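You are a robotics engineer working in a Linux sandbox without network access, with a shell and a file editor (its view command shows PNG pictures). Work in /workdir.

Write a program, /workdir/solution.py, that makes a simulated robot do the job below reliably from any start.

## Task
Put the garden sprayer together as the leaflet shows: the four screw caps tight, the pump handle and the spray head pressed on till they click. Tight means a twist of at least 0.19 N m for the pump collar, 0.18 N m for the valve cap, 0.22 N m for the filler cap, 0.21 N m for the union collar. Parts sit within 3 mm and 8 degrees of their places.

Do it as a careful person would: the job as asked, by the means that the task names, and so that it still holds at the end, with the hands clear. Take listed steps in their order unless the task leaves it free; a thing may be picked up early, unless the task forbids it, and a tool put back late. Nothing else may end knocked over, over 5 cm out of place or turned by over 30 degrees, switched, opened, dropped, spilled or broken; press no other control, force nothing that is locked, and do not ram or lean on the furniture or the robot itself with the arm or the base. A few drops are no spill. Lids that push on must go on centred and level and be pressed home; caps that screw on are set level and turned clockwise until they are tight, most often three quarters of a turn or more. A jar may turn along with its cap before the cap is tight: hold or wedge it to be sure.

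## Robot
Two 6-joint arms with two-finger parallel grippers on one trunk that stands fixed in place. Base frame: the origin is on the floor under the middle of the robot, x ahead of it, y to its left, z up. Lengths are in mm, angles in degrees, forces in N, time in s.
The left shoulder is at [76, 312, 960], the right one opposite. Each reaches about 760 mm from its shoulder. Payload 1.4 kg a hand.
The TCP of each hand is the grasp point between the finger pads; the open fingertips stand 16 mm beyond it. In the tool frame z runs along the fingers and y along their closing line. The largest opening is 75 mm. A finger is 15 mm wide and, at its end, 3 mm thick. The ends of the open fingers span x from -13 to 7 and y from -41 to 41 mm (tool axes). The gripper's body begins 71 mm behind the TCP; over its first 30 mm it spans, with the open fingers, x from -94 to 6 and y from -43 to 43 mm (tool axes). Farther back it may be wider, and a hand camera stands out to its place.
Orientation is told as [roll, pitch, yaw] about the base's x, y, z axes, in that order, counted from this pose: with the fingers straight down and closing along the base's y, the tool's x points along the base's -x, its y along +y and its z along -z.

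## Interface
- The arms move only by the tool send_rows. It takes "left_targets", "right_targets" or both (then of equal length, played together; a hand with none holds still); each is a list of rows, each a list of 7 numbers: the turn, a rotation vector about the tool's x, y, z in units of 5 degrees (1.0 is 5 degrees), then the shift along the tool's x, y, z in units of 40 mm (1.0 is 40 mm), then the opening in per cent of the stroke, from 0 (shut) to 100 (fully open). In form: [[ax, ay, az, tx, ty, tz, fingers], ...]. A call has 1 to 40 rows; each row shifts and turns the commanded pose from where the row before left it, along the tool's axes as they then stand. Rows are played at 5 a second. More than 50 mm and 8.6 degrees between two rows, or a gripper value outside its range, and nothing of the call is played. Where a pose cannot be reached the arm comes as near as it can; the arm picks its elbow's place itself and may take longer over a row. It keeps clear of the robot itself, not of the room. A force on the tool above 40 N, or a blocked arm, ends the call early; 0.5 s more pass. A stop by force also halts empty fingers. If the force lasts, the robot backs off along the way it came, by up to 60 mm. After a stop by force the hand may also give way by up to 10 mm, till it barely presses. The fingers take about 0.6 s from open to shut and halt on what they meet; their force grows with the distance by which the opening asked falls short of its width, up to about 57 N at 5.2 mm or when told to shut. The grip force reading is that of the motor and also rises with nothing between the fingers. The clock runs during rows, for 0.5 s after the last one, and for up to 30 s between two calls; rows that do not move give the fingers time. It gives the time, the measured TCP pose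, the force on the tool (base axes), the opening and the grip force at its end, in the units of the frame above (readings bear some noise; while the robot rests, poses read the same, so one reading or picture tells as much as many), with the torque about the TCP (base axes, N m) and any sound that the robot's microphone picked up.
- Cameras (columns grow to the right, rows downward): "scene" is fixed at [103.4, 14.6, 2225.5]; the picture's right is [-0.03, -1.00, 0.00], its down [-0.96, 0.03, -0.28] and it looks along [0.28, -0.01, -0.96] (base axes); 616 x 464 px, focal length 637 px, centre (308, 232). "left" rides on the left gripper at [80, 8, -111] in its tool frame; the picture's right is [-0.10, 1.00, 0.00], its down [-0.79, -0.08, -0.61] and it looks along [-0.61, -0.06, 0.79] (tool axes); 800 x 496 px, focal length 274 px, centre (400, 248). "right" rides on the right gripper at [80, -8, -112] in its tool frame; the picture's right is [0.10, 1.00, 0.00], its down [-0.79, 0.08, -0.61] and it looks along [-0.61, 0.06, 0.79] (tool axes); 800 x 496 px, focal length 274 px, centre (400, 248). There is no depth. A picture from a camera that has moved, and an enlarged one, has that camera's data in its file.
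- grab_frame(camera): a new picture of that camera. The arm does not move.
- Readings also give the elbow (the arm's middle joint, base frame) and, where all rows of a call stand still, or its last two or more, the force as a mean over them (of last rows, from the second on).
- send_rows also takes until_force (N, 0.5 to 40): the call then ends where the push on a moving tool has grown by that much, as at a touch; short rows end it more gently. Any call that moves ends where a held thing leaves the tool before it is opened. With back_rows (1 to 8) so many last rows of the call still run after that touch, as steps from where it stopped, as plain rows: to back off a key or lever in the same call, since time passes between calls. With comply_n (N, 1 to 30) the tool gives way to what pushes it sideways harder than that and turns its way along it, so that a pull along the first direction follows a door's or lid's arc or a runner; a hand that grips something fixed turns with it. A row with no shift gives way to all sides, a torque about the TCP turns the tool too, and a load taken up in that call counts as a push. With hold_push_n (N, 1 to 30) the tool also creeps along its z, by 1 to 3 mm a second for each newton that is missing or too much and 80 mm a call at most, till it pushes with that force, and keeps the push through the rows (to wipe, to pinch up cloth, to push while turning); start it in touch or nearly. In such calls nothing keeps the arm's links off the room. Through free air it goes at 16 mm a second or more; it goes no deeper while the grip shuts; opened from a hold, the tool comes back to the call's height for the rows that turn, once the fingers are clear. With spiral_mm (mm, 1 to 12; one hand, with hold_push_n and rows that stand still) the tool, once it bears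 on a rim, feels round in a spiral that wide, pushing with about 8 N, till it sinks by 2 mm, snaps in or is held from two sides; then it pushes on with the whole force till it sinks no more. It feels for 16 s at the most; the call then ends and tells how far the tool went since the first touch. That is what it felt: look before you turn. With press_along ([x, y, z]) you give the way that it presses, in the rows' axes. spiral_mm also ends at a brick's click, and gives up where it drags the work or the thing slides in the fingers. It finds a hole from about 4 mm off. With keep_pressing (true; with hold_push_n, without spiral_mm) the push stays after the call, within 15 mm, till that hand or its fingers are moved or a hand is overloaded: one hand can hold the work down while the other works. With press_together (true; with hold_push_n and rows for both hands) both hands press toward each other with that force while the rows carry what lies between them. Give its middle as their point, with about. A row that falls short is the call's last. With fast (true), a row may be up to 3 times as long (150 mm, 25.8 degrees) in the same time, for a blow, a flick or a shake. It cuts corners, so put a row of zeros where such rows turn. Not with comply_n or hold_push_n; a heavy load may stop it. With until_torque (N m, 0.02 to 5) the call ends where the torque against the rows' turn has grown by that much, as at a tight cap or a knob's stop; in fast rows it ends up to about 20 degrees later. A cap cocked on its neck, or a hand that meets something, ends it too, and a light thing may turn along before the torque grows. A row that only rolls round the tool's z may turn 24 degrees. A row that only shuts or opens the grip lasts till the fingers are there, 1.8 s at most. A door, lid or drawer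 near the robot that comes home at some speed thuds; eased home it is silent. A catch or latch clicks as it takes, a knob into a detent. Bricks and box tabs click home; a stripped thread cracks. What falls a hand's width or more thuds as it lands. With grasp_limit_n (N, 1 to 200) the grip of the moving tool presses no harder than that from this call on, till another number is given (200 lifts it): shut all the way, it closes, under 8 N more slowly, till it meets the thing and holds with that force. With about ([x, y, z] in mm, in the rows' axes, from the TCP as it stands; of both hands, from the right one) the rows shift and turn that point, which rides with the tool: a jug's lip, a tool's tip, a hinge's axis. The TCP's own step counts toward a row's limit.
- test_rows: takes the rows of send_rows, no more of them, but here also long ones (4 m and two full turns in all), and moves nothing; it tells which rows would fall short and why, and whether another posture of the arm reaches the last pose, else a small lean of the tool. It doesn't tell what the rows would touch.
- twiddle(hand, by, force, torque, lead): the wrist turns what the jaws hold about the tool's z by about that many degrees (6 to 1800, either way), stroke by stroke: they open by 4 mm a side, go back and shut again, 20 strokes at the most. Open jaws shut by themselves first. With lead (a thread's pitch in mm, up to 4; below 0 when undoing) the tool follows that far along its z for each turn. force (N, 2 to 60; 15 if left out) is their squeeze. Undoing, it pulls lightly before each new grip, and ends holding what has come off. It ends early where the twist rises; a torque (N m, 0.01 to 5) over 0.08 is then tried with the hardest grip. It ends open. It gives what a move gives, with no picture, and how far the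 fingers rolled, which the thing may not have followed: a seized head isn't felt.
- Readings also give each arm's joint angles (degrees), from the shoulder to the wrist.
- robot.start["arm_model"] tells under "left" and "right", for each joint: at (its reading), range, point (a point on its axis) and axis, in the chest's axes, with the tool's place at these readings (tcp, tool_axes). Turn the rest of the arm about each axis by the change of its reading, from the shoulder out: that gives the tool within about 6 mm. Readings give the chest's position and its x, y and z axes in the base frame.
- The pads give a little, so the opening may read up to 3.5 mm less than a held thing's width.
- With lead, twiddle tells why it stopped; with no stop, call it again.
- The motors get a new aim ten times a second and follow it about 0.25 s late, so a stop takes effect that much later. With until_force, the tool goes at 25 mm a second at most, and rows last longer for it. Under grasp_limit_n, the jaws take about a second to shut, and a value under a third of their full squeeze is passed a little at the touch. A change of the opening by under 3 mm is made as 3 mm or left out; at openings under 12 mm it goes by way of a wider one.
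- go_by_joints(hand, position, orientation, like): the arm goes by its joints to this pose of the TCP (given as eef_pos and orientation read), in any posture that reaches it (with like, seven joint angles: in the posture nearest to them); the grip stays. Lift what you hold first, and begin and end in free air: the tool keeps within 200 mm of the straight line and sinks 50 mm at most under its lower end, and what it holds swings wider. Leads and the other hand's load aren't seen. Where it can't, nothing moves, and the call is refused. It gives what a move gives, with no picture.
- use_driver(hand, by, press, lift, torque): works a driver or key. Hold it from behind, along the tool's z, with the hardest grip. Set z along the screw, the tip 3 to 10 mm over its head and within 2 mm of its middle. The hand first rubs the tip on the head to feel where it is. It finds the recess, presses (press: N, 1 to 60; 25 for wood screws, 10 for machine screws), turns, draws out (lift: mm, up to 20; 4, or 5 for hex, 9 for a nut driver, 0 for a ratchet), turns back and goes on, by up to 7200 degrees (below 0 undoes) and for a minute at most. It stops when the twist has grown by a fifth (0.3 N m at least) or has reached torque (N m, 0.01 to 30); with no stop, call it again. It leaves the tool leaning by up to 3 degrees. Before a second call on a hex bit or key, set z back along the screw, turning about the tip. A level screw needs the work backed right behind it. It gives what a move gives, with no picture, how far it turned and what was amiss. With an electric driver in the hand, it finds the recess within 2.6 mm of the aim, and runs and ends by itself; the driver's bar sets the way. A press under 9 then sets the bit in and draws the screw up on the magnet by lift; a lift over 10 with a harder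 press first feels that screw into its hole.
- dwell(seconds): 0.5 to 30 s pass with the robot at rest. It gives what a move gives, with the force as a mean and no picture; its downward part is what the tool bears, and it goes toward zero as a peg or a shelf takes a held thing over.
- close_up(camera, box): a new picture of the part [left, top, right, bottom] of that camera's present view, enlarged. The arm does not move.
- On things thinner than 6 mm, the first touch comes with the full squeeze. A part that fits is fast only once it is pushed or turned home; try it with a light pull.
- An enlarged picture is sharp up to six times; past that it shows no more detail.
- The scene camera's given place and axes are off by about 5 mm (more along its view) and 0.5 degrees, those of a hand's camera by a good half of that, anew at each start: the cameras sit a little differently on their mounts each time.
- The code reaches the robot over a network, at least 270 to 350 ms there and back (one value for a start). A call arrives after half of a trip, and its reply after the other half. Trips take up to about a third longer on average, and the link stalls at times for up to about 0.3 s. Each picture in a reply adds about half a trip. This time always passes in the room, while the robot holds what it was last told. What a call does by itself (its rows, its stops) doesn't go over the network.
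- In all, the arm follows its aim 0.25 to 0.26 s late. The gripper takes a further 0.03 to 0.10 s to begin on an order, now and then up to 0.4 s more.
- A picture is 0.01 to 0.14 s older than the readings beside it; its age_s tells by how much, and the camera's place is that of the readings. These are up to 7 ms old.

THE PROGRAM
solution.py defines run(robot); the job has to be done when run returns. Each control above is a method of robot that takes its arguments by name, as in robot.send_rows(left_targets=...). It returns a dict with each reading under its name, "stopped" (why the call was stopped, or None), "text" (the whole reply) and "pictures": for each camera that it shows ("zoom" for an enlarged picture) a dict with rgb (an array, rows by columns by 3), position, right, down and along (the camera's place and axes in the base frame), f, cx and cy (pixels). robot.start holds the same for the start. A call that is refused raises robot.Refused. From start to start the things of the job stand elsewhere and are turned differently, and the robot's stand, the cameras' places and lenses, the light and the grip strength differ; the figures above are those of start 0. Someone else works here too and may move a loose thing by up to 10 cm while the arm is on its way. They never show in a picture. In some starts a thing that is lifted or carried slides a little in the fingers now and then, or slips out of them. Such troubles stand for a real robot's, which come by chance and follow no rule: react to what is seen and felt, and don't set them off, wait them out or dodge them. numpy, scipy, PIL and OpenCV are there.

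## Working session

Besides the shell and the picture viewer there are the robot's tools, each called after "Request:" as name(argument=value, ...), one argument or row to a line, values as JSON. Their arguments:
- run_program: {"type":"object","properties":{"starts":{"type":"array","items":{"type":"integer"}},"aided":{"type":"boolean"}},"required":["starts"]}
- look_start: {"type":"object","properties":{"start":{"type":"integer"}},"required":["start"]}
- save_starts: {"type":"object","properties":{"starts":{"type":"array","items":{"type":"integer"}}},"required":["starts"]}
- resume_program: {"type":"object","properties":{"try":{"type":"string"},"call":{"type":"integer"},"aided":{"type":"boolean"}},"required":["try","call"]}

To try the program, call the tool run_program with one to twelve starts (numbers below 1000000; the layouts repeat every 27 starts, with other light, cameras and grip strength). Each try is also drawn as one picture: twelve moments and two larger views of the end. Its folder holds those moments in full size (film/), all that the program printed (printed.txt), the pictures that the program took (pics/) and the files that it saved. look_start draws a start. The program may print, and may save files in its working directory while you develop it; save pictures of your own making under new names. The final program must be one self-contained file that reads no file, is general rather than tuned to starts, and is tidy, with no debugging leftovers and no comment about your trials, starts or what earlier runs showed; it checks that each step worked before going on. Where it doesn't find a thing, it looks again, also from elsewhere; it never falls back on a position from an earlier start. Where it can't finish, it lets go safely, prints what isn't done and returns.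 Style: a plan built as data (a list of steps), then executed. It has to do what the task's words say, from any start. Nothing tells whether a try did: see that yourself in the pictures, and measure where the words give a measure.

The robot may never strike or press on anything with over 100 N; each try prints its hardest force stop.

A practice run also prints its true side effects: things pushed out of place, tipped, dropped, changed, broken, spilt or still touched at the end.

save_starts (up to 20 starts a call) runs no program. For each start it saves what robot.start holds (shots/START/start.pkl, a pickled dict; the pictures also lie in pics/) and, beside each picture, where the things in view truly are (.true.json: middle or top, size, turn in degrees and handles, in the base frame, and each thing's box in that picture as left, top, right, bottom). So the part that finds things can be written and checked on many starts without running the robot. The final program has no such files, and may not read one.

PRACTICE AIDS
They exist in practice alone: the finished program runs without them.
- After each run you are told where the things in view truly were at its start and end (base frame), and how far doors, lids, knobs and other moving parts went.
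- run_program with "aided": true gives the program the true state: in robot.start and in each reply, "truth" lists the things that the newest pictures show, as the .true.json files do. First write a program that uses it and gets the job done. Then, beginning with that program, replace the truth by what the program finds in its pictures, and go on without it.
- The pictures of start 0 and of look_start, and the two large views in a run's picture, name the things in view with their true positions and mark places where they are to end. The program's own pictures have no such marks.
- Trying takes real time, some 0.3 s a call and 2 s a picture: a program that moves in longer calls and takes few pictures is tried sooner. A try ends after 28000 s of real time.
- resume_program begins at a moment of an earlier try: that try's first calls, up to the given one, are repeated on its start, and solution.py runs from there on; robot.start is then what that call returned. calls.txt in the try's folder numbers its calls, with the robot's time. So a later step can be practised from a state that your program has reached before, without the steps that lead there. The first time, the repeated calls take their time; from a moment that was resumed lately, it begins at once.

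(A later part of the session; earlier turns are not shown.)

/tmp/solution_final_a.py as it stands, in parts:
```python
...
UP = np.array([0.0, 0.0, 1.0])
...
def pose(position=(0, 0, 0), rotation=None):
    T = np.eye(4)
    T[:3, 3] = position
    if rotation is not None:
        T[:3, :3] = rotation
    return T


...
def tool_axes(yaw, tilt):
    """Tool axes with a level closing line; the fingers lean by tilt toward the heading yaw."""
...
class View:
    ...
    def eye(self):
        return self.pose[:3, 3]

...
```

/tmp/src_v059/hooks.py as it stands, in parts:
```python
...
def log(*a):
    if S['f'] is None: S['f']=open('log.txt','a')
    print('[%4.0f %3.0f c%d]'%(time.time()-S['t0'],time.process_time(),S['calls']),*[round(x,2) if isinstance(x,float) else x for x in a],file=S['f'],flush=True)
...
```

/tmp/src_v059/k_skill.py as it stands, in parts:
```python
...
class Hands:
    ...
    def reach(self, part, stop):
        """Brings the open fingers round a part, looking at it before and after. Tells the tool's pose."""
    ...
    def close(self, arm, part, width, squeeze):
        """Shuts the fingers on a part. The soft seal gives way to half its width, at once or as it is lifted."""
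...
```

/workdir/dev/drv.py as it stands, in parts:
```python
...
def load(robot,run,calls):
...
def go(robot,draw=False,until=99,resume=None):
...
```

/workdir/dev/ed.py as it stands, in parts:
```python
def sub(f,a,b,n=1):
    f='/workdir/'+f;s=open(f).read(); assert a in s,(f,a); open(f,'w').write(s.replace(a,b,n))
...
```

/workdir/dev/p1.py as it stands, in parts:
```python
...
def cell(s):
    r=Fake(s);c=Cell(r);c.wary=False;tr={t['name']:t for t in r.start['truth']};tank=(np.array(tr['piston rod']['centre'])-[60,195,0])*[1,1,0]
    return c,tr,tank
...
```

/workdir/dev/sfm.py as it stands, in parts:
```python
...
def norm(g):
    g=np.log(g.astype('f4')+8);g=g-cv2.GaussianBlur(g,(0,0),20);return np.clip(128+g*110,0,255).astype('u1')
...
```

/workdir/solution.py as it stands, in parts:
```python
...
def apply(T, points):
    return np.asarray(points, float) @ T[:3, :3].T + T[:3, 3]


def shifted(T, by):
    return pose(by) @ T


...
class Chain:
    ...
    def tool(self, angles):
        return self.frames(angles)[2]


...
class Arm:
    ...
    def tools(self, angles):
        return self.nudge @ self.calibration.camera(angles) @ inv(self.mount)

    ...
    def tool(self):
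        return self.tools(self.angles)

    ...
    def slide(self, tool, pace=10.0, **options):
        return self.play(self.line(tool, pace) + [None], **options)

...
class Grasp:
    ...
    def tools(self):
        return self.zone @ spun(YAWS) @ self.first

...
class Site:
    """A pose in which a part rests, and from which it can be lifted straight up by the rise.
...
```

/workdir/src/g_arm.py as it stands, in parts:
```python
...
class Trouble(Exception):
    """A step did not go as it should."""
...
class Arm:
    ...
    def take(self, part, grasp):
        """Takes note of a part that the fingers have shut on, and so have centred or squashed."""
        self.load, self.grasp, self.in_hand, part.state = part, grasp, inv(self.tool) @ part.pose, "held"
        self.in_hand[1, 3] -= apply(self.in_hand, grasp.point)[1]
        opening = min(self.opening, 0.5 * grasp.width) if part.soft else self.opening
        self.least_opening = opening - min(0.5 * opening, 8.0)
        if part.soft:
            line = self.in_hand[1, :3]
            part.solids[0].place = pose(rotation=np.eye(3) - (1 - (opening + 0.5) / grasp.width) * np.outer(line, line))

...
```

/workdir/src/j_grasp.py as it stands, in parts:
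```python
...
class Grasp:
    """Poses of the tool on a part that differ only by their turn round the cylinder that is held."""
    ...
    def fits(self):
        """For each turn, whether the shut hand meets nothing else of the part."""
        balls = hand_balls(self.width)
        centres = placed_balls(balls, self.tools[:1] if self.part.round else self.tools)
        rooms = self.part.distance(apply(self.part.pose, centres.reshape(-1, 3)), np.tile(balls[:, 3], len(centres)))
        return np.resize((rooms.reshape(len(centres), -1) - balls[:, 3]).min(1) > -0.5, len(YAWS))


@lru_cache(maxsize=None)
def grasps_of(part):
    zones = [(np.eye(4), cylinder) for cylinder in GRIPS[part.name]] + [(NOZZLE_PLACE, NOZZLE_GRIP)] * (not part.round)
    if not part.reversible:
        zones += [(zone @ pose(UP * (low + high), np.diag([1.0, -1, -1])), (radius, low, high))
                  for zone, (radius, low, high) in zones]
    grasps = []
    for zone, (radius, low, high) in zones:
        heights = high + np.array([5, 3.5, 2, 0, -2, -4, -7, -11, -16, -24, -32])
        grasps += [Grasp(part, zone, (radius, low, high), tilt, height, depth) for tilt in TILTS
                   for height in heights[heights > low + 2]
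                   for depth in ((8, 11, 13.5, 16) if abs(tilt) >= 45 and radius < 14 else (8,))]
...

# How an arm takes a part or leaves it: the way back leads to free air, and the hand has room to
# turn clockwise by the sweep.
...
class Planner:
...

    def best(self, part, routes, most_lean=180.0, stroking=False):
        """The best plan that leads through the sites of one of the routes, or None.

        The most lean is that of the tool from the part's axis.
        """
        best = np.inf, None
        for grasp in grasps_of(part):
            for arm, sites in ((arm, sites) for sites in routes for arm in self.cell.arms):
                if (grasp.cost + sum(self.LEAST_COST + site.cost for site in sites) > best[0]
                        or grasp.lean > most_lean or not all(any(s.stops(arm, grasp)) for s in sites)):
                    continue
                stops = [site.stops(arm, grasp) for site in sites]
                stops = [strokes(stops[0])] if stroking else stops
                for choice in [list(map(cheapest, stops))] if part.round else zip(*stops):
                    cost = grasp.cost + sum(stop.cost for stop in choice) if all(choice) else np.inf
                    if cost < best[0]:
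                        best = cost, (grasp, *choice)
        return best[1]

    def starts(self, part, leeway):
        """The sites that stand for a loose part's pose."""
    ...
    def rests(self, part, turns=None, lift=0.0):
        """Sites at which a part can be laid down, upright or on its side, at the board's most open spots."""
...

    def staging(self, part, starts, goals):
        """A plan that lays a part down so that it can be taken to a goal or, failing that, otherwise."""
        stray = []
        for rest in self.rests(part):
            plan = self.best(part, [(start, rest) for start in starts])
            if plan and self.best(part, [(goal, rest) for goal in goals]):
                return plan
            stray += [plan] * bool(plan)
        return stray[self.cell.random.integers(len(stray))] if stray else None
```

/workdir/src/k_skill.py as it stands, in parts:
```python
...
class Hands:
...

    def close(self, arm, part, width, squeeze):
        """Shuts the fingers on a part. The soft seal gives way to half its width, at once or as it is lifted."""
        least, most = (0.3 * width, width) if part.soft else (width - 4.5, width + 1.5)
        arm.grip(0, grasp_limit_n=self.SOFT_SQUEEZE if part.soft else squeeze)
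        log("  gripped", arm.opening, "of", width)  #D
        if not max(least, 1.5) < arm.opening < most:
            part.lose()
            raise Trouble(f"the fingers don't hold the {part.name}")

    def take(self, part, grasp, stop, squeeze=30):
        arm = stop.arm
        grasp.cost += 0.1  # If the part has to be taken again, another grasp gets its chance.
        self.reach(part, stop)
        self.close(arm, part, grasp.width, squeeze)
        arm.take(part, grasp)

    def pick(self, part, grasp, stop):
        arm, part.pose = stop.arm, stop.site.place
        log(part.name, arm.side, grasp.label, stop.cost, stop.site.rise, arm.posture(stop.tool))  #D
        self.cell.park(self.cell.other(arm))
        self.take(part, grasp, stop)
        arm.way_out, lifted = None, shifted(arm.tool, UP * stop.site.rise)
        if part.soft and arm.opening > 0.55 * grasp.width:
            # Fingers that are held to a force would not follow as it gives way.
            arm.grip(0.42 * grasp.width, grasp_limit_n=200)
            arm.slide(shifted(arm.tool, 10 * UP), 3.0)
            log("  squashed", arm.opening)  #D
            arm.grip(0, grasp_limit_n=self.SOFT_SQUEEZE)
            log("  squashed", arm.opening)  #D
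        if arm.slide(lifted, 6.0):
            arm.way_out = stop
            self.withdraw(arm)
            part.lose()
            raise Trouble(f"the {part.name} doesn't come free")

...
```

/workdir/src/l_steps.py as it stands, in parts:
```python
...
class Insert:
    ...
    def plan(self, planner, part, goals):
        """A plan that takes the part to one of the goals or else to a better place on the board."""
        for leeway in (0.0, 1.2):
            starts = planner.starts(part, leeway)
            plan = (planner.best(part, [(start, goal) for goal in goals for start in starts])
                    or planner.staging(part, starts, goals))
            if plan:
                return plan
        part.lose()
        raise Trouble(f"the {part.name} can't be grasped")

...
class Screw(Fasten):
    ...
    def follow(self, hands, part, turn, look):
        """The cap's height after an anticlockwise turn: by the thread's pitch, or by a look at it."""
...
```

```bash
cd /workdir && rm -rf runs/061_start*/pics && cp -r src /tmp/src_final_a && cat > dev/peg_drv.py <<'E'
import sys,os; sys.path.insert(0,'/workdir/dev')
from drv import go
import numpy as np, hooks, k_skill, j_grasp
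from k_skill import *
PEGS=np.array([(-149.6,58.5),(-47,-205)])
def inside(part,place):
    c=apply(place,part.middle)[:2]
    return [p-c for p in PEGS if part.soft and np.linalg.norm(p-c)<part.radius]
def variant_P():
    old=j_grasp.Site.dimness
    def dimness(self,arm,tools,point):
        d=old(self,arm,tools,point)
        for off in inside(self.part,self.place): d=d+np.abs(tools[:,:2,1]@off)/1.5
        return d
    j_grasp.Site.dimness=dimness
def variant_D():
    def take(self,part,grasp,stop,squeeze=30):
        arm=stop.arm; grasp.cost+=0.1
        self.reach(part,stop); self.close(arm,part,grasp.width,squeeze)
        for off in inside(part,part.pose):
            log('  peg',off,arm.tool[:2,1]@off,arm.opening,arm.force)
            if arm.opening>0.55*grasp.width:
                before=arm.tool
                h=arm.slide(shifted(arm.tool,[*off,0.5]),3.0,touching=True)
                log('  dragged',h,arm.opening,arm.force,(arm.tool-before)[:3,3])
                part.pose=shifted(part.pose,(arm.tool-before)[:3,3]*[1,1,0])
                self.close(arm,part,grasp.width,squeeze)
        arm.take(part,grasp)
    k_skill.Hands.take=take
def run(robot):
    s=int(os.getcwd().split('start')[-1].split('_')[0])
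    (variant_P if (s//27)%2 else variant_D)()
    go(robot,draw=False,until=1)
E
cp dev/peg_drv.py solution.py; python -c "import solution"; rm -f log.txt
```

```text
(no output)
```

Request:
run_program(
  starts=[25,52,79,106,187,214],
  aided=true,
)

```text
start 25: the program ran to its end; ended at 413 s after 184 calls; force stops 0; side effects: none; picture: runs/062_start25/film.png
truly, at the start (base frame, mm): neck seal middle [408.0, -62.0, 768.0], turned -143.0 degrees; pump barrel middle [686.0, 133.0, 808.0], turned 2.0 degrees; piston rod middle [610.0, 62.0, 832.0], turned -90.0 degrees; guide bush middle [543.0, 83.0, 770.0], turned -93.0 degrees; valve pin middle [572.0, 171.0, 786.0], turned 25.0 degrees; valve spring middle [354.0, -12.0, 772.0], turned 93.0 degrees; filler sieve middle [459.0, -275.0, 783.0], turned 54.0 degrees; dip tube middle [610.0, -323.0, 811.0], turned -90.0 degrees; brass riser middle [342.0, -231.0, 793.0], turned 78.0 degrees; pump collar middle [371.0, 158.0, 783.0], turned -80.0 degrees; pump handle middle [517.0, 169.0, 777.0], turned -156.0 degrees; valve cap middle [454.0, 122.0, 775.0], turned 105.0 degrees; filler cap middle [369.0, -166.0, 774.0], turned -46.0 degrees; union collar middle [441.0, -408.0, 778.0], turned -72.0 degrees; spray head middle [534.0, -421.0, 773.0], turned -68.0 degrees; sprayer tank middle [550.0, -133.0, 809.0], turned -90.0 degrees
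truly, at the end (base frame, mm): neck seal middle [551.0, -133.0, 858.0], turned -151.0 degrees; pump barrel middle [686.0, 133.0, 808.0], turned 2.0 degrees; piston rod middle [610.0, 62.0, 832.0], turned -90.0 degrees; guide bush middle [543.0, 83.0, 770.0], turned -93.0 degrees; valve pin middle [572.0, 171.0, 786.0], turned 25.0 degrees; valve spring middle [354.0, -12.0, 772.0], turned 93.0 degrees; filler sieve middle [521.0, -57.0, 840.0], turned 80.0 degrees; dip tube middle [610.0, -323.0, 811.0], turned -90.0 degrees; brass riser middle [342.0, -231.0, 793.0], turned 78.0 degrees; pump collar middle [371.0, 158.0, 783.0], turned -80.0 degrees; pump handle middle [517.0, 169.0, 777.0], turned -156.0 degrees; valve cap middle [454.0, 122.0, 775.0], turned 105.0 degrees; filler cap middle [404.0, -210.0, 774.0], turned -45.0 degrees; union collar middle [441.0, -408.0, 778.0], turned -73.0 degrees; spray head middle [534.0, -421.0, 773.0], turned -68.0 degrees; sprayer tank middle [551.0, -133.0, 809.0], turned -90.0 degrees
fit the seal: the seal has slipped out of the fingers
fit the seal: the seal has slipped out of the fingers

start 52: the program ran to its end; ended at 312 s after 139 calls; force stops 0; side effects: none; picture: runs/062_start52/film.png
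truly, at the start (base frame, mm): neck seal middle [408.0, -62.0, 768.0], turned -143.0 degrees; pump barrel middle [686.0, 133.0, 808.0], turned 2.0 degrees; piston rod middle [610.0, 62.0, 832.0], turned -90.0 degrees; guide bush middle [543.0, 83.0, 770.0], turned -93.0 degrees; valve pin middle [572.0, 171.0, 786.0], turned 25.0 degrees; valve spring middle [354.0, -12.0, 772.0], turned 93.0 degrees; filler sieve middle [459.0, -275.0, 783.0], turned 54.0 degrees; dip tube middle [610.0, -323.0, 811.0], turned -90.0 degrees; brass riser middle [342.0, -231.0, 793.0], turned 78.0 degrees; pump collar middle [371.0, 158.0, 783.0], turned -80.0 degrees; pump handle middle [517.0, 169.0, 777.0], turned -156.0 degrees; valve cap middle [454.0, 122.0, 775.0], turned 105.0 degrees; filler cap middle [369.0, -166.0, 774.0], turned -46.0 degrees; union collar middle [441.0, -408.0, 778.0], turned -72.0 degrees; spray head middle [534.0, -421.0, 773.0], turned -68.0 degrees; sprayer tank middle [550.0, -133.0, 809.0], turned -90.0 degrees
truly, at the end (base frame, mm): neck seal middle [551.0, -132.0, 858.0], turned 172.0 degrees; pump barrel middle [686.0, 133.0, 808.0], turned 2.0 degrees; piston rod middle [610.0, 62.0, 832.0], turned -90.0 degrees; guide bush middle [543.0, 83.0, 770.0], turned -93.0 degrees; valve pin middle [572.0, 171.0, 786.0], turned 25.0 degrees; valve spring middle [354.0, -12.0, 772.0], turned 93.0 degrees; filler sieve middle [521.0, -57.0, 840.0], turned 74.0 degrees; dip tube middle [610.0, -323.0, 811.0], turned -90.0 degrees; brass riser middle [342.0, -231.0, 793.0], turned 78.0 degrees; pump collar middle [371.0, 158.0, 783.0], turned -80.0 degrees; pump handle middle [517.0, 169.0, 777.0], turned -156.0 degrees; valve cap middle [454.0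, 122.0, 775.0], turned 105.0 degrees; filler cap middle [369.0, -166.0, 774.0], turned -46.0 degrees; union collar middle [441.0, -408.0, 778.0], turned -73.0 degrees; spray head middle [534.0, -421.0, 773.0], turned -68.0 degrees; sprayer tank middle [551.0, -133.0, 809.0], turned -90.0 degrees

start 79: the program ran to its end; ended at 461 s after 216 calls; force stops 0; side effects: none; picture: runs/062_start79/film.png
truly, at the start (base frame, mm): neck seal middle [408.0, -62.0, 768.0], turned -143.0 degrees; pump barrel middle [686.0, 133.0, 808.0], turned 2.0 degrees; piston rod middle [610.0, 62.0, 832.0], turned -90.0 degrees; guide bush middle [543.0, 83.0, 770.0], turned -93.0 degrees; valve pin middle [572.0, 171.0, 786.0], turned 25.0 degrees; valve spring middle [354.0, -12.0, 772.0], turned 93.0 degrees; filler sieve middle [459.0, -275.0, 783.0], turned 54.0 degrees; dip tube middle [610.0, -323.0, 811.0], turned -90.0 degrees; brass riser middle [342.0, -231.0, 793.0], turned 78.0 degrees; pump collar middle [371.0, 158.0, 783.0], turned -80.0 degrees; pump handle middle [517.0, 169.0, 777.0], turned -156.0 degrees; valve cap middle [454.0, 122.0, 775.0], turned 105.0 degrees; filler cap middle [369.0, -166.0, 774.0], turned -46.0 degrees; union collar middle [441.0, -408.0, 778.0], turned -72.0 degrees; spray head middle [534.0, -421.0, 773.0], turned -68.0 degrees; sprayer tank middle [550.0, -133.0, 809.0], turned -90.0 degrees
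truly, at the end (base frame, mm): neck seal middle [550.0, -132.0, 858.0], turned 165.0 degrees; pump barrel middle [686.0, 133.0, 808.0], turned 2.0 degrees; piston rod middle [610.0, 62.0, 832.0], turned -90.0 degrees; guide bush middle [543.0, 83.0, 770.0], turned -93.0 degrees; valve pin middle [572.0, 171.0, 786.0], turned 25.0 degrees; valve spring middle [354.0, -12.0, 772.0], turned 93.0 degrees; filler sieve middle [519.0, -57.0, 840.0], turned 75.0 degrees; dip tube middle [610.0, -323.0, 811.0], turned -90.0 degrees; brass riser middle [342.0, -231.0, 793.0], turned 78.0 degrees; pump collar middle [371.0, 158.0, 783.0], turned -80.0 degrees; pump handle middle [517.0, 169.0, 777.0], turned -156.0 degrees; valve cap middle [454.0, 122.0, 775.0], turned 105.0 degrees; filler cap middle [369.0, -166.0, 774.0], turned -46.0 degrees; union collar middle [441.0, -408.0, 778.0], turned -73.0 degrees; spray head middle [534.0, -421.0, 773.0], turned -68.0 degrees; sprayer tank middle [550.0, -133.0, 809.0], turned -90.0 degrees

start 106: the program ran to its end; ended at 425 s after 187 calls; force stops 0; side effects: none; picture: runs/062_start106/film.png
truly, at the start (base frame, mm): neck seal middle [408.0, -62.0, 768.0], turned -143.0 degrees; pump barrel middle [686.0, 133.0, 808.0], turned 2.0 degrees; piston rod middle [610.0, 62.0, 832.0], turned -90.0 degrees; guide bush middle [543.0, 83.0, 770.0], turned -93.0 degrees; valve pin middle [572.0, 171.0, 786.0], turned 25.0 degrees; valve spring middle [354.0, -12.0, 772.0], turned 93.0 degrees; filler sieve middle [459.0, -275.0, 783.0], turned 54.0 degrees; dip tube middle [610.0, -323.0, 811.0], turned -90.0 degrees; brass riser middle [342.0, -231.0, 793.0], turned 78.0 degrees; pump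 collar middle [371.0, 158.0, 783.0], turned -80.0 degrees; pump handle middle [517.0, 169.0, 777.0], turned -156.0 degrees; valve cap middle [454.0, 122.0, 775.0], turned 105.0 degrees; filler cap middle [369.0, -166.0, 774.0], turned -46.0 degrees; union collar middle [441.0, -408.0, 778.0], turned -72.0 degrees; spray head middle [534.0, -421.0, 773.0], turned -68.0 degrees; sprayer tank middle [550.0, -133.0, 809.0], turned -90.0 degrees
truly, at the end (base frame, mm): neck seal middle [551.0, -133.0, 858.0], turned 166.0 degrees; pump barrel middle [686.0, 133.0, 808.0], turned 2.0 degrees; piston rod middle [610.0, 62.0, 832.0], turned -90.0 degrees; guide bush middle [543.0, 83.0, 770.0], turned -93.0 degrees; valve pin middle [572.0, 171.0, 786.0], turned 25.0 degrees; valve spring middle [354.0, -12.0, 772.0], turned 93.0 degrees; filler sieve middle [521.0, -57.0, 840.0], turned 74.0 degrees; dip tube middle [610.0, -323.0, 811.0], turned -90.0 degrees; brass riser middle [342.0, -231.0, 793.0], turned 78.0 degrees; pump collar middle [371.0, 158.0, 783.0], turned -80.0 degrees; pump handle middle [517.0, 169.0, 777.0], turned -156.0 degrees; valve cap middle [454.0, 122.0, 775.0], turned 105.0 degrees; filler cap middle [369.0, -166.0, 774.0], turned -46.0 degrees; union collar middle [441.0, -408.0, 778.0], turned -73.0 degrees; spray head middle [534.0, -421.0, 773.0], turned -68.0 degrees; sprayer tank middle [550.0, -133.0, 809.0], turned -90.0 degrees
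fit the sieve: the sieve isn't where it was
fit the seal: the seal has slipped out of the fingers
fit the seal: the seal has slipped out of the fingers

start 187: the program ran to its end; ended at 430 s after 201 calls; force stops 0; side effects: none; picture: runs/062_start187/film.png
truly, at the start (base frame, mm): neck seal middle [408.0, -62.0, 768.0], turned -143.0 degrees; pump barrel middle [686.0, 133.0, 808.0], turned 2.0 degrees; piston rod middle [610.0, 62.0, 832.0], turned -90.0 degrees; guide bush middle [543.0, 83.0, 770.0], turned -93.0 degrees; valve pin middle [572.0, 171.0, 786.0], turned 25.0 degrees; valve spring middle [354.0, -12.0, 772.0], turned 93.0 degrees; filler sieve middle [459.0, -275.0, 783.0], turned 54.0 degrees; dip tube middle [610.0, -323.0, 811.0], turned -90.0 degrees; brass riser middle [342.0, -231.0, 793.0], turned 78.0 degrees; pump collar middle [371.0, 158.0, 783.0], turned -80.0 degrees; pump handle middle [517.0, 169.0, 777.0], turned -156.0 degrees; valve cap middle [454.0, 122.0, 775.0], turned 105.0 degrees; filler cap middle [369.0, -166.0, 774.0], turned -46.0 degrees; union collar middle [441.0, -408.0, 778.0], turned -72.0 degrees; spray head middle [534.0, -421.0, 773.0], turned -68.0 degrees; sprayer tank middle [550.0, -133.0, 809.0], turned -90.0 degrees
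truly, at the end (base frame, mm): neck seal middle [550.0, -133.0, 858.0], turned -152.0 degrees; pump barrel middle [686.0, 133.0, 808.0], turned 2.0 degrees; piston rod middle [610.0, 62.0, 832.0], turned -90.0 degrees; guide bush middle [543.0, 83.0, 770.0], turned -93.0 degrees; valve pin middle [572.0, 171.0, 786.0], turned 25.0 degrees; filler sieve middle [521.0, -57.0, 840.0], turned 75.0 degrees; dip tube middle [610.0, -323.0, 811.0], turned -90.0 degrees; brass riser middle [342.0, -231.0, 793.0], turned 78.0 degrees; pump collar middle [371.0, 158.0, 783.0], turned -80.0 degrees; pump handle middle [517.0, 169.0, 777.0], turned -156.0 degrees; valve cap middle [454.0, 122.0, 775.0], turned 105.0 degrees; filler cap middle [369.0, -166.0, 774.0], turned -46.0 degrees; union collar middle [441.0, -408.0, 778.0], turned -73.0 degrees; spray head middle [534.0, -421.0, 773.0], turned -68.0 degrees; sprayer tank middle [550.0, -133.0, 809.0], turned -90.0 degrees; garden sprayer board middle [595.0, -133.0, 773.0], turned -90.0 degrees
fit the seal: the seal has slipped out of the fingers
fit the seal: the seal has slipped out of the fingers

start 214: the program ran to its end; ended at 374 s after 166 calls; force stops 0; side effects: none; picture: runs/062_start214/film.png
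truly, at the start (base frame, mm): neck seal middle [408.0, -62.0, 768.0], turned -143.0 degrees; pump barrel middle [686.0, 133.0, 808.0], turned 2.0 degrees; piston rod middle [610.0, 62.0, 832.0], turned -90.0 degrees; guide bush middle [543.0, 83.0, 770.0], turned -93.0 degrees; valve pin middle [572.0, 171.0, 786.0], turned 25.0 degrees; valve spring middle [354.0, -12.0, 772.0], turned 93.0 degrees; filler sieve middle [459.0, -275.0, 783.0], turned 54.0 degrees; dip tube middle [610.0, -323.0, 811.0], turned -90.0 degrees; brass riser middle [342.0, -231.0, 793.0], turned 78.0 degrees; pump collar middle [371.0, 158.0, 783.0], turned -80.0 degrees; pump handle middle [517.0, 169.0, 777.0], turned -156.0 degrees; valve cap middle [454.0, 122.0, 775.0], turned 105.0 degrees; filler cap middle [369.0, -166.0, 774.0], turned -46.0 degrees; union collar middle [441.0, -408.0, 778.0], turned -72.0 degrees; spray head middle [534.0, -421.0, 773.0], turned -68.0 degrees; sprayer tank middle [550.0, -133.0, 809.0], turned -90.0 degrees
truly, at the end (base frame, mm): neck seal middle [550.0, -133.0, 858.0], turned 179.0 degrees; pump barrel middle [686.0, 133.0, 808.0], turned 2.0 degrees; piston rod middle [610.0, 62.0, 832.0], turned -90.0 degrees; guide bush middle [543.0, 83.0, 770.0], turned -93.0 degrees; valve pin middle [572.0, 171.0, 786.0], turned 25.0 degrees; valve spring middle [354.0, -12.0, 772.0], turned 93.0 degrees; filler sieve middle [520.0, -56.0, 840.0], turned 76.0 degrees; dip tube middle [610.0, -323.0, 811.0], turned -90.0 degrees; brass riser middle [342.0, -231.0, 793.0], turned 78.0 degrees; pump collar middle [371.0, 158.0, 783.0], turned -80.0 degrees; pump handle middle [517.0, 169.0, 777.0], turned -156.0 degrees; valve cap middle [454.0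, 122.0, 775.0], turned 105.0 degrees; filler cap middle [369.0, -166.0, 774.0], turned -46.0 degrees; union collar middle [441.0, -408.0, 778.0], turned -73.0 degrees; spray head middle [534.0, -421.0, 773.0], turned -68.0 degrees; sprayer tank middle [550.0, -133.0, 809.0], turned -90.0 degrees
fit the seal: the seal has slipped out of the fingers
```

```bash
cd /workdir && cp /tmp/solution_final_a.py solution.py && for s in 25 79 187 52 106 214; do echo "== $s"; sed -n '/STEP 1 /,$p' runs/062_start$s/log.txt | sed -E 's/([0-9]\.[0-9])[0-9]+/\1/g; s/^\[ *[0-9]+ +[0-9]+ (c[0-9]+)\]/\1/; s/ +/ /g' | grep -E "peg|dragged|gripped|squashed|TROUBLE|left the tool|^c[0-9]+ seal" | cut -c1-105 | head -14; done
```

```text
== 25
c98 seal right (1.0, 20.3, 35, 15.5, 8, 5.0) 0.7 28 [ 28.7 29.3 105.0 15.9 23.1 -32.6]
c106 gripped 39.1 of 40.6
c106 peg [ -7.0 -11.8] 2.7 39.1 [0.2 0. 2. ]
c107 dragged False 39.4 [ 1.7 1. -1.1] [ -7.2 -11.7 0.6 ]
c108 gripped 39.4 of 40.6
c110 TEXT stopped in row 5 (right hand): the held thing left the tool; the commanded pose is now the meas
c111 squashed 16.9
c112 TROUBLE fit the seal : the seal has slipped out of the fingers
c124 seal right (1.0, 20.3, 42, 15.5, 8, 5.5) 0.5 28 [ 33.4 23.8 121.9 -9.9 1.6 2.3 ]
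c133 gripped 40.0 of 40.6
c133 peg [-2.3 -0.6] 0.8 40.0 [ 0.3 -0.5 2.1]
c134 dragged False 40.0 [ 2.5 1.6 -2.6] [-2.5 -0.6 0.1]
c135 gripped 40.0 of 40.6
c137 TEXT stopped in row 5 (right hand): the held thing left the tool; the commanded pose is now the meas
== 79
c181 seal right (1.0, 20.3, 35, 15.5, 8, 5.0) 0.7 28 [ 29. 29.2 105.1 15.3 22.2 -31.2]
c189 gripped 38.9 of 40.6
c189 peg [ -7.6 -12.7] 2.6 38.9 [-0.9 -0.7 -0.1]
c190 dragged False 39.4 [ 2.1 0. -0.8] [ -6.7 -11.6 -0.4]
c191 gripped 39.4 of 40.6
c193 squashed 18.6
c194 squashed 18.6
== 187
c113 seal right (1.0, 20.3, 35, 15.5, 8, 5.0) 0.7 28 [ 28.8 29.3 105.2 15.5 22.7 -32.6 ]
c120 gripped 30.4 of 40.6
c120 peg [ -7.0 -12.1 ] 2.7 30.4 [-1.1 0.1 2.8]
c121 dragged False 38.9 [-1.8 0.2 -0.7] [ -5.8 -10.3 0.5]
c122 gripped 39.4 of 40.6
c124 TEXT stopped in row 5 (right hand): the held thing left the tool; the commanded pose is now the meas
c125 squashed 17.1
c126 TROUBLE fit the seal : the seal has slipped out of the fingers
c138 seal right (1.0, 20.3, 42, 15.5, 8, 5.5) 0.5 28 [ 33.6 23.4 122.5 -10.0 2.3 1.6]
c146 gripped 40.0 of 40.6
c146 peg [ 0.0 -1.8] -1.5 40.0 [-1.1 -1.9 1.9]
c147 dragged False 40.0 [-0.2 1.4 -3.2] [ 0.4 -0.9 1.2]
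c148 gripped 40.0 of 40.6
c150 TEXT stopped in row 4 (right hand): the held thing left the tool; the commanded pose is now the meas
== 52
c106 seal right (1.0, 20.3, 42, 15.5, 8, 5.5) 1.1 28 [ 28.3 26.8 114.8 -1.0 22.3 -22.7]
c115 gripped 36.5 of 40.6
c117 squashed 18.9
c118 squashed 18.9
== 106
c109 seal right (1.0, 20.3, 42, 15.5, 8, 5.5) 1.1 28 [ 28.4 26.9 114.5 -0.6 21.8 -21.8]
c117 gripped 36.5 of 40.6
c119 TEXT stopped in row 5 (right hand): the held thing left the tool; the commanded pose is now the meas
c120 squashed 17.4
c121 TROUBLE fit the seal : the seal has slipped out of the fingers
c133 seal right (1.0, 20.3, 35, 15.5, 8, 5.0) 1.0 28 [ 28.7 29.6 104.3 18.4 25.1 -38.1]
c143 gripped 27.5 of 40.6
c145 TEXT stopped in row 5 (right hand): the held thing left the tool; the commanded pose is now the meas
c146 squashed 16.5
c147 TROUBLE fit the seal : the seal has slipped out of the fingers
c159 seal right (1.0, 20.3, 35, 15.5, 8, 5.0) 1.3 28 [ 29.5 28.9 106.0 15.2 21.9 -31.7]
c168 gripped 21.8 of 40.6
== 214
c107 seal right (1.0, 20.3, 35, 15.5, 8, 5.0) 1.5 28 [ 29.8 28.4 106.9 12.5 19.2 -25.5 ]
c114 gripped 40.0 of 40.6
c116 TEXT stopped in row 4 (right hand): the held thing left the tool; the commanded pose is now the meas
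c117 squashed 16.9
c118 TROUBLE fit the seal : the seal has slipped out of the fingers
c130 seal right (1.0, 20.3, 42, 15.5, 8, 5.5) 1.0 28 [ 33.6 25.5 119.0 -8.8 2.1 1.6]
c138 gripped 24.8 of 40.6
c140 squashed 18.7
c141 squashed 19.4
```

```bash
cd /workdir && echo "stiff seal on other layouts:"; grep -l "squashed" runs/0[45][0-9]_start*/log.txt | tr '\n' ' '; echo; grep -n "label" src/j_grasp.py | cut -c1-160; sed -n '/^class Grasp/,/self.lean/p' src/j_grasp.py | cut -c1-140; grep -n "\.soft" src/*.py | cut -c1-150
```

```text
stiff seal on other layouts:
runs/047_start187/log.txt runs/049_start214/log.txt runs/052_start18/log.txt runs/052_start25/log.txt 
58:        self.label = (zone[2, 2].round(), radius, tilt, round(height, 1), depth, self.touch)  #D
class Grasp:
    """Poses of the tool on a part that differ only by their turn round the cylinder that is held."""

    def __init__(self, part, zone, cylinder, tilt, height, depth):
        radius, low, high = cylinder
        axes = tool_axes(0, tilt)
        self.part, self.zone, self.first = part, zone, pose(UP * height - depth * axes[:, 2], axes)
        self.width, self.point = 2 * radius, apply(zone, UP * height)
        self.lean = angle_between(self.zone[:3, :3] @ axes[:, 2], -UP) if zone[2, 2] > 0.9 else 180.0
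src/f_shapes.py:148:        self.reversible, self.soft = name in ("seal", "spring"), name == "seal"
src/f_shapes.py:178:        return 0.35 if self.name == "spring" else 0.42 if self.soft and self.state == "held" else 0.52
src/g_arm.py:100:        opening = min(self.opening, 0.5 * grasp.width) if part.soft else self.opening
src/g_arm.py:102:        if part.soft:
src/k_skill.py:78:        least, most = (0.3 * width, width) if part.soft else (width - 4.5, width + 1.5)
src/k_skill.py:79:        arm.grip(0, grasp_limit_n=self.SOFT_SQUEEZE if part.soft else squeeze)
src/k_skill.py:98:        if part.soft and arm.opening > 0.55 * grasp.width:
```

```bash
cd /workdir/dev && PYTHONPATH=. python - <<'E'
from ed import *
sub('src/j_grasp.py','''    """Poses of the tool on a part that differ only by their turn round the cylinder that is held."""

    def __init__(self, part, zone, cylinder, tilt, height, depth):
        radius, low, high = cylinder
        axes = tool_axes(0, tilt)
        self.part, self.zone, self.first = part, zone, pose(UP * height - depth * axes[:, 2], axes)
        self.width, self.point = 2 * radius, apply(zone, UP * height)
''','''    """Poses of the tool on a part that differ only by their turn round the cylinder that is held.

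    A grasp on a ring's wall lies aside from the axis, and doesn't squash the ring.
    """

    def __init__(self, part, zone, cylinder, tilt, height, depth, aside=0.0):
        radius, low, high = cylinder
        axes = tool_axes(0, tilt)
        self.part, self.zone, self.first = part, zone, pose(UP * height + axes @ [0, aside, -depth], axes)
        self.width, self.point = 2 * radius, apply(zone, UP * height)
        self.aside, self.soft = aside, part.soft and not aside
''')
sub('src/j_grasp.py','''# How an arm takes a part or leaves it''','''@lru_cache(maxsize=None)
def wall_grasps_of(ring):
    """Grasps with one finger inside a ring. That finger is flat, so it stays a little off the wall's middle."""
    half_width = 3.0
    grasps = [Grasp(ring, np.eye(4), (half_width, 0, ring.height), tilt, ring.height + above, 8,
                    side * (ring.radius - half_width))
              for tilt in (10, 20, 28, 35, 42) for above in (2, 3.5) for side in (1, -1)]
    return sorted(grasps, key=lambda grasp: grasp.cost)


# How an arm takes a part or leaves it''')
sub('src/j_grasp.py','''    def best(self, part, routes, most_lean=180.0, stroking=False):''','''    def best(self, part, routes, most_lean=180.0, stroking=False, grasps=grasps_of):''')
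sub('src/j_grasp.py','''        for grasp in grasps_of(part):
            for arm''','''        for grasp in grasps(part):
            for arm''')
sub('src/j_grasp.py','''    def staging(self, part, starts, goals):''','''    def unhooking(self, ring, starts):
        """A plan that lifts a ring by its wall off what it lies round, and lays it flat elsewhere."""
        return self.best(ring, [(start, rest) for rest in self.rests(ring, [np.eye(3)]) for start in starts],
                         grasps=wall_grasps_of)

    def staging(self, part, starts, goals):''')
sub('src/f_shapes.py','''self.reversible, self.soft = name in ("seal", "spring"), name == "seal"''','''self.reversible, self.soft, self.hooked = name in ("seal", "spring"), name == "seal", False''')
sub('src/g_arm.py','''apply(self.in_hand, grasp.point)[1]
        opening = min(self.opening, 0.5 * grasp.width) if part.soft else self.opening''','''apply(self.in_hand, grasp.point)[1] + grasp.aside
        opening = min(self.opening, 0.5 * grasp.width) if grasp.soft else self.opening''')
sub('src/g_arm.py','''        if part.soft:
            line''','''        if grasp.soft:
            line''')
sub('src/k_skill.py','''    def close(self, arm, part, width, squeeze):
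        """Shuts the fingers on a part. The soft seal gives way to half its width, at once or as it is lifted."""
        least, most = (0.3 * width, width) if part.soft else''','''    def close(self, arm, part, width, squeeze, soft=False):
        """Shuts the fingers on a part. In a soft grasp it may give way to half its width."""
        least, most = (0.3 * width, width) if soft else''')
sub('src/k_skill.py','''self.close(arm, part, grasp.width, squeeze)''','''self.close(arm, part, grasp.width, squeeze, grasp.soft)''')
sub('src/k_skill.py','''        arm.way_out, lifted = None, shifted(arm.tool, UP * stop.site.rise)
        if part.soft and arm.opening > 0.55 * grasp.width:
            # Fingers that are held to a force would not follow as it gives way.
''','''        stiff = grasp.soft and arm.opening > 0.55 * grasp.width
        if stiff and not part.hooked:
            part.hooked = True
            raise Trouble(f"the {part.name} doesn't give way, so it lies round something")
        arm.way_out, part.hooked, lifted = None, False, shifted(arm.tool, UP * stop.site.rise)
        if stiff:
            # It gives way as it is lifted, and fingers that are held to a force would not follow.
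''')
sub('src/l_steps.py','''            plan = (planner.best(part, [(start, goal) for goal in goals for start in starts])
''','''            plan = (part.hooked and planner.unhooking(part, starts)
                    or planner.best(part, [(start, goal) for goal in goals for start in starts])
''')
E
cd /workdir && python - <<'E'
import sys,glob,pickle,time; sys.path.insert(0,'src')
from m_plan import *
f=sorted(glob.glob('runs/062_start214/state_c*.pkl'),key=lambda f:int(f.split('_c')[-1][:-4]))[1]
h=pickle.load(open(f,'rb')); p=h.cell.parts['seal']; print(f,p.state,p.centre)
print([(g.label[2:4],g.touch,bool(g.fits[0])) for g in wall_grasps_of(p)[::2]])
t=time.time(); pl=h.planner.unhooking(p,h.planner.starts(p,0.0)); print(time.time()-t)
g,a,b=pl; print(g.label,g.aside,a.arm.side,a.cost,a.opening,a.tool[:3,3],a.back,b.cost,b.site.place[:3,3],b.opening,b.back)
E
rm -f log.txt
```

```text
runs/062_start214/state_c107.pkl loose [-142.1    71.33  767.96]
[((35, 14.0), 6.5, True), ((28, 14.0), 5.5, True), ((42, 14.0), 7.0, True), ((42, 15.5), 5.5, True), ((35, 15.5), 5.0, True), ((20, 14.0), 5.0, True), ((10, 14.0), 5.0, True), ((28, 15.5), 4.0, True), ((20, 15.5), 3.5, True), ((10, 15.5), 3.5, True)]
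1.1036999225616455
(1.0, 3.0, 28, 14.0, 8, 5.5) -17.3 right 0.5594361416470673 18.0 [-132.69   56.39  783.05] [-9.61 -9.38 42.95] 0.539831505817066 [-156.05 -183.    762.  ] 18.0 [-13.58   0.    42.9 ]
```

```bash
cd /workdir && printf "import sys; sys.path.insert(0,'/workdir/dev')\nfrom drv import go\ndef run(robot): go(robot,draw=True,until=1)\n" > solution.py
```

```text
(no output)
```

Request:
run_program(
  starts=[25,106,187,241],
  aided=true,
)

```text
start 25: the program ran to its end; ended at 385 s after 167 calls; force stops 0; side effects: none; picture: runs/063_start25/film.png
truly, at the start (base frame, mm): neck seal middle [408.0, -62.0, 768.0], turned -143.0 degrees; pump barrel middle [686.0, 133.0, 808.0], turned 2.0 degrees; piston rod middle [610.0, 62.0, 832.0], turned -90.0 degrees; guide bush middle [543.0, 83.0, 770.0], turned -93.0 degrees; valve pin middle [572.0, 171.0, 786.0], turned 25.0 degrees; valve spring middle [354.0, -12.0, 772.0], turned 93.0 degrees; filler sieve middle [459.0, -275.0, 783.0], turned 54.0 degrees; dip tube middle [610.0, -323.0, 811.0], turned -90.0 degrees; brass riser middle [342.0, -231.0, 793.0], turned 78.0 degrees; pump collar middle [371.0, 158.0, 783.0], turned -80.0 degrees; pump handle middle [517.0, 169.0, 777.0], turned -156.0 degrees; valve cap middle [454.0, 122.0, 775.0], turned 105.0 degrees; filler cap middle [369.0, -166.0, 774.0], turned -46.0 degrees; union collar middle [441.0, -408.0, 778.0], turned -72.0 degrees; spray head middle [534.0, -421.0, 773.0], turned -68.0 degrees; sprayer tank middle [550.0, -133.0, 809.0], turned -90.0 degrees
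truly, at the end (base frame, mm): neck seal middle [551.0, -133.0, 858.0], turned -132.0 degrees; pump barrel middle [686.0, 133.0, 808.0], turned 2.0 degrees; piston rod middle [610.0, 62.0, 832.0], turned -90.0 degrees; guide bush middle [543.0, 83.0, 770.0], turned -93.0 degrees; valve pin middle [572.0, 171.0, 786.0], turned 25.0 degrees; valve spring middle [354.0, -12.0, 772.0], turned 93.0 degrees; filler sieve middle [521.0, -56.0, 840.0], turned 82.0 degrees; dip tube middle [610.0, -323.0, 811.0], turned -90.0 degrees; brass riser middle [342.0, -231.0, 793.0], turned 78.0 degrees; pump collar middle [371.0, 158.0, 783.0], turned -80.0 degrees; pump handle middle [517.0, 169.0, 777.0], turned -156.0 degrees; valve cap middle [454.0, 122.0, 775.0], turned 105.0 degrees; filler cap middle [369.0, -166.0, 774.0], turned -46.0 degrees; union collar middle [441.0, -408.0, 778.0], turned -73.0 degrees; spray head middle [534.0, -421.0, 773.0], turned -68.0 degrees; sprayer tank middle [551.0, -133.0, 809.0], turned -90.0 degrees
fit the seal: the seal doesn't give way, so it lies round something

start 106: the program ran to its end; ended at 403 s after 175 calls; force stops 0; side effects: none; picture: runs/063_start106/film.png
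truly, at the start (base frame, mm): neck seal middle [408.0, -62.0, 768.0], turned -143.0 degrees; pump barrel middle [686.0, 133.0, 808.0], turned 2.0 degrees; piston rod middle [610.0, 62.0, 832.0], turned -90.0 degrees; guide bush middle [543.0, 83.0, 770.0], turned -93.0 degrees; valve pin middle [572.0, 171.0, 786.0], turned 25.0 degrees; valve spring middle [354.0, -12.0, 772.0], turned 93.0 degrees; filler sieve middle [459.0, -275.0, 783.0], turned 54.0 degrees; dip tube middle [610.0, -323.0, 811.0], turned -90.0 degrees; brass riser middle [342.0, -231.0, 793.0], turned 78.0 degrees; pump collar middle [371.0, 158.0, 783.0], turned -80.0 degrees; pump handle middle [517.0, 169.0, 777.0], turned -156.0 degrees; valve cap middle [454.0, 122.0, 775.0], turned 105.0 degrees; filler cap middle [369.0, -166.0, 774.0], turned -46.0 degrees; union collar middle [441.0, -408.0, 778.0], turned -72.0 degrees; spray head middle [534.0, -421.0, 773.0], turned -68.0 degrees; sprayer tank middle [550.0, -133.0, 809.0], turned -90.0 degrees
truly, at the end (base frame, mm): neck seal middle [551.0, -132.0, 858.0], turned -126.0 degrees; pump barrel middle [686.0, 133.0, 808.0], turned 2.0 degrees; piston rod middle [610.0, 62.0, 832.0], turned -90.0 degrees; guide bush middle [543.0, 83.0, 770.0], turned -93.0 degrees; valve pin middle [572.0, 171.0, 786.0], turned 25.0 degrees; valve spring middle [354.0, -12.0, 772.0], turned 93.0 degrees; filler sieve middle [521.0, -57.0, 840.0], turned 74.0 degrees; dip tube middle [610.0, -323.0, 811.0], turned -90.0 degrees; brass riser middle [342.0, -231.0, 793.0], turned 78.0 degrees; pump collar middle [371.0, 158.0, 783.0], turned -80.0 degrees; pump handle middle [517.0, 169.0, 777.0], turned -156.0 degrees; valve cap middle [454.0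, 122.0, 775.0], turned 105.0 degrees; filler cap middle [369.0, -166.0, 774.0], turned -46.0 degrees; union collar middle [441.0, -408.0, 778.0], turned -73.0 degrees; spray head middle [534.0, -421.0, 773.0], turned -68.0 degrees; sprayer tank middle [551.0, -133.0, 809.0], turned -90.0 degrees
fit the seal: the seal doesn't give way, so it lies round something

start 187: the program ran to its end; ended at 381 s after 178 calls; force stops 0; side effects: none; picture: runs/063_start187/film.png
truly, at the start (base frame, mm): neck seal middle [408.0, -62.0, 768.0], turned -143.0 degrees; pump barrel middle [686.0, 133.0, 808.0], turned 2.0 degrees; piston rod middle [610.0, 62.0, 832.0], turned -90.0 degrees; guide bush middle [543.0, 83.0, 770.0], turned -93.0 degrees; valve pin middle [572.0, 171.0, 786.0], turned 25.0 degrees; valve spring middle [354.0, -12.0, 772.0], turned 93.0 degrees; filler sieve middle [459.0, -275.0, 783.0], turned 54.0 degrees; dip tube middle [610.0, -323.0, 811.0], turned -90.0 degrees; brass riser middle [342.0, -231.0, 793.0], turned 78.0 degrees; pump collar middle [371.0, 158.0, 783.0], turned -80.0 degrees; pump handle middle [517.0, 169.0, 777.0], turned -156.0 degrees; valve cap middle [454.0, 122.0, 775.0], turned 105.0 degrees; filler cap middle [369.0, -166.0, 774.0], turned -46.0 degrees; union collar middle [441.0, -408.0, 778.0], turned -72.0 degrees; spray head middle [534.0, -421.0, 773.0], turned -68.0 degrees; sprayer tank middle [550.0, -133.0, 809.0], turned -90.0 degrees
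truly, at the end (base frame, mm): neck seal middle [551.0, -133.0, 858.0], turned -127.0 degrees; pump barrel middle [686.0, 133.0, 808.0], turned 2.0 degrees; piston rod middle [610.0, 62.0, 832.0], turned -90.0 degrees; guide bush middle [543.0, 83.0, 770.0], turned -93.0 degrees; valve pin middle [572.0, 171.0, 786.0], turned 25.0 degrees; filler sieve middle [521.0, -57.0, 840.0], turned 73.0 degrees; dip tube middle [610.0, -323.0, 811.0], turned -90.0 degrees; brass riser middle [342.0, -231.0, 793.0], turned 78.0 degrees; pump collar middle [371.0, 158.0, 783.0], turned -80.0 degrees; pump handle middle [517.0, 169.0, 777.0], turned -156.0 degrees; valve cap middle [454.0, 122.0, 775.0], turned 105.0 degrees; filler cap middle [369.0, -166.0, 774.0], turned -46.0 degrees; union collar middle [441.0, -408.0, 778.0], turned -73.0 degrees; spray head middle [534.0, -421.0, 773.0], turned -68.0 degrees; sprayer tank middle [551.0, -133.0, 809.0], turned -90.0 degrees; garden sprayer board middle [595.0, -133.0, 773.0], turned -90.0 degrees
fit the seal: the seal doesn't give way, so it lies round something

start 241: the program ran to its end; ended at 372 s after 159 calls; force stops 0; side effects: none; picture: runs/063_start241/film.png
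truly, at the start (base frame, mm): neck seal middle [408.0, -62.0, 768.0], turned -143.0 degrees; pump barrel middle [686.0, 133.0, 808.0], turned 2.0 degrees; piston rod middle [610.0, 62.0, 832.0], turned -90.0 degrees; guide bush middle [543.0, 83.0, 770.0], turned -93.0 degrees; valve pin middle [572.0, 171.0, 786.0], turned 25.0 degrees; valve spring middle [354.0, -12.0, 772.0], turned 93.0 degrees; filler sieve middle [459.0, -275.0, 783.0], turned 54.0 degrees; dip tube middle [610.0, -323.0, 811.0], turned -90.0 degrees; brass riser middle [342.0, -231.0, 793.0], turned 78.0 degrees; pump collar middle [371.0, 158.0, 783.0], turned -80.0 degrees; pump handle middle [517.0, 169.0, 777.0], turned -156.0 degrees; valve cap middle [454.0, 122.0, 775.0], turned 105.0 degrees; filler cap middle [369.0, -166.0, 774.0], turned -46.0 degrees; union collar middle [441.0, -408.0, 778.0], turned -72.0 degrees; spray head middle [534.0, -421.0, 773.0], turned -68.0 degrees; sprayer tank middle [550.0, -133.0, 809.0], turned -90.0 degrees
truly, at the end (base frame, mm): neck seal middle [551.0, -133.0, 858.0], turned -131.0 degrees; pump barrel middle [686.0, 133.0, 808.0], turned 2.0 degrees; piston rod middle [610.0, 62.0, 832.0], turned -90.0 degrees; guide bush middle [543.0, 83.0, 770.0], turned -93.0 degrees; valve pin middle [572.0, 171.0, 786.0], turned 25.0 degrees; valve spring middle [354.0, -12.0, 772.0], turned 93.0 degrees; filler sieve middle [521.0, -57.0, 840.0], turned 77.0 degrees; dip tube middle [610.0, -323.0, 811.0], turned -90.0 degrees; brass riser middle [342.0, -231.0, 793.0], turned 78.0 degrees; pump collar middle [371.0, 158.0, 783.0], turned -80.0 degrees; pump handle middle [517.0, 169.0, 777.0], turned -156.0 degrees; valve cap middle [454.0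, 122.0, 775.0], turned 105.0 degrees; filler cap middle [369.0, -166.0, 774.0], turned -46.0 degrees; union collar middle [441.0, -408.0, 778.0], turned -73.0 degrees; spray head middle [534.0, -421.0, 773.0], turned -68.0 degrees; sprayer tank middle [550.0, -133.0, 809.0], turned -90.0 degrees
fit the seal: the seal doesn't give way, so it lies round something
```

```bash
cd /workdir && cp /tmp/solution_final_a.py solution.py && for s in 25 106 187 241; do echo "== $s"; sed -n '/STEP 1 /,$p' runs/063_start$s/log.txt | sed -E 's/([0-9]\.[0-9])[0-9]+/\1/g; s/^\[ *[0-9]+ +[0-9]+ (c[0-9]+)\]/\1/; s/ +/ /g' | grep -E "gripped|squashed|TROUBLE|TEXT|^c[0-9]+ seal|STEP" | cut -c1-95 | head -12; done
```

```text
== 25
c96 STEP 1 fit the seal
c96 seal right (1.0, 20.3, 35, 15.5, 8, 5.0) 0.7 28 [ 29.1 29.4 105.0 15.4 22.3 -31.6]
c103 gripped 35.8 of 40.6
c103 TROUBLE fit the seal : the seal doesn't give way, so it lies round something
c107 STEP 1 fit the seal
c114 seal left (1.0, 3.0, 35, 14.0, 8, 6.5) 0.5 28 [-43.0 41.9 84.6 18.0 -4.4 5.8]
c123 gripped 4.7 of 6.0
c130 STEP 1 fit the seal
c137 seal right (1.0, 20.3, 42, 15.5, 8, 5.5) 0.5 28 [ 51.3 36.6 97.9 3.1 -13.8 19.5]
c146 gripped 19.6 of 40.6
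c167 STEP 2 fit the pin
== 106
c105 STEP 1 fit the seal
c105 seal right (1.0, 20.3, 35, 15.5, 8, 5.0) 0.7 28 [ 28.5 30.1 103.4 18.4 24.4 -36.6]
c114 gripped 36.2 of 40.6
c114 TROUBLE fit the seal : the seal doesn't give way, so it lies round something
c118 STEP 1 fit the seal
c125 seal left (1.0, 3.0, 35, 14.0, 8, 6.5) 0.5 28 [-42.4 42.3 83.7 19.0 -7.6 10.9]
c134 gripped 3.8 of 6.0
c141 STEP 1 fit the seal
c148 seal right (1.0, 20.3, 42, 15.5, 8, 5.5) 0.5 28 [ 51.4 36.7 97.7 3.0 -14.0 19.7]
c157 gripped 19.7 of 40.6
c175 STEP 2 fit the pin
== 187
c103 STEP 1 fit the seal
c103 seal right (1.0, 20.3, 35, 15.5, 8, 5.0) 0.7 28 [ 28.7 29.3 105.1 15.8 23.2 -33.1 ]
c111 gripped 38.0 of 40.6
c111 TROUBLE fit the seal : the seal doesn't give way, so it lies round something
c115 STEP 1 fit the seal
c122 seal left (1.0, 3.0, 35, 14.0, 8, 6.5) 0.5 28 [-43.3 42.0 84.7 17.7 -3.3 4.4]
c130 gripped 3.8 of 6.0
c137 STEP 1 fit the seal
c144 seal right (1.0, 20.3, 42, 15.5, 8, 5.5) 0.5 28 [ 51.3 36.3 98.4 2.8 -13.7 19.5]
c153 gripped 19.7 of 40.6
c178 STEP 2 fit the pin
== 241
c91 STEP 1 fit the seal
c91 seal right (1.0, 20.3, 35, 15.5, 8, 5.0) 0.7 28 [ 29.1 28.9 105.9 14.3 22.1 -30.9 ]
c98 gripped 39.6 of 40.6
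c98 TROUBLE fit the seal : the seal doesn't give way, so it lies round something
c102 STEP 1 fit the seal
c109 seal left (1.0, 3.0, 35, 14.0, 8, 6.5) 0.5 28 [-43.1 42.3 83.9 18.4 -4.5 6.6]
c117 gripped 4.1 of 6.0
c124 STEP 1 fit the seal
c131 seal right (1.0, 20.3, 42, 15.5, 8, 5.5) 0.5 28 [ 51.1 36.5 98.1 2.6 -12.8 18.3]
c141 gripped 19.7 of 40.6
c159 STEP 2 fit the pin
```

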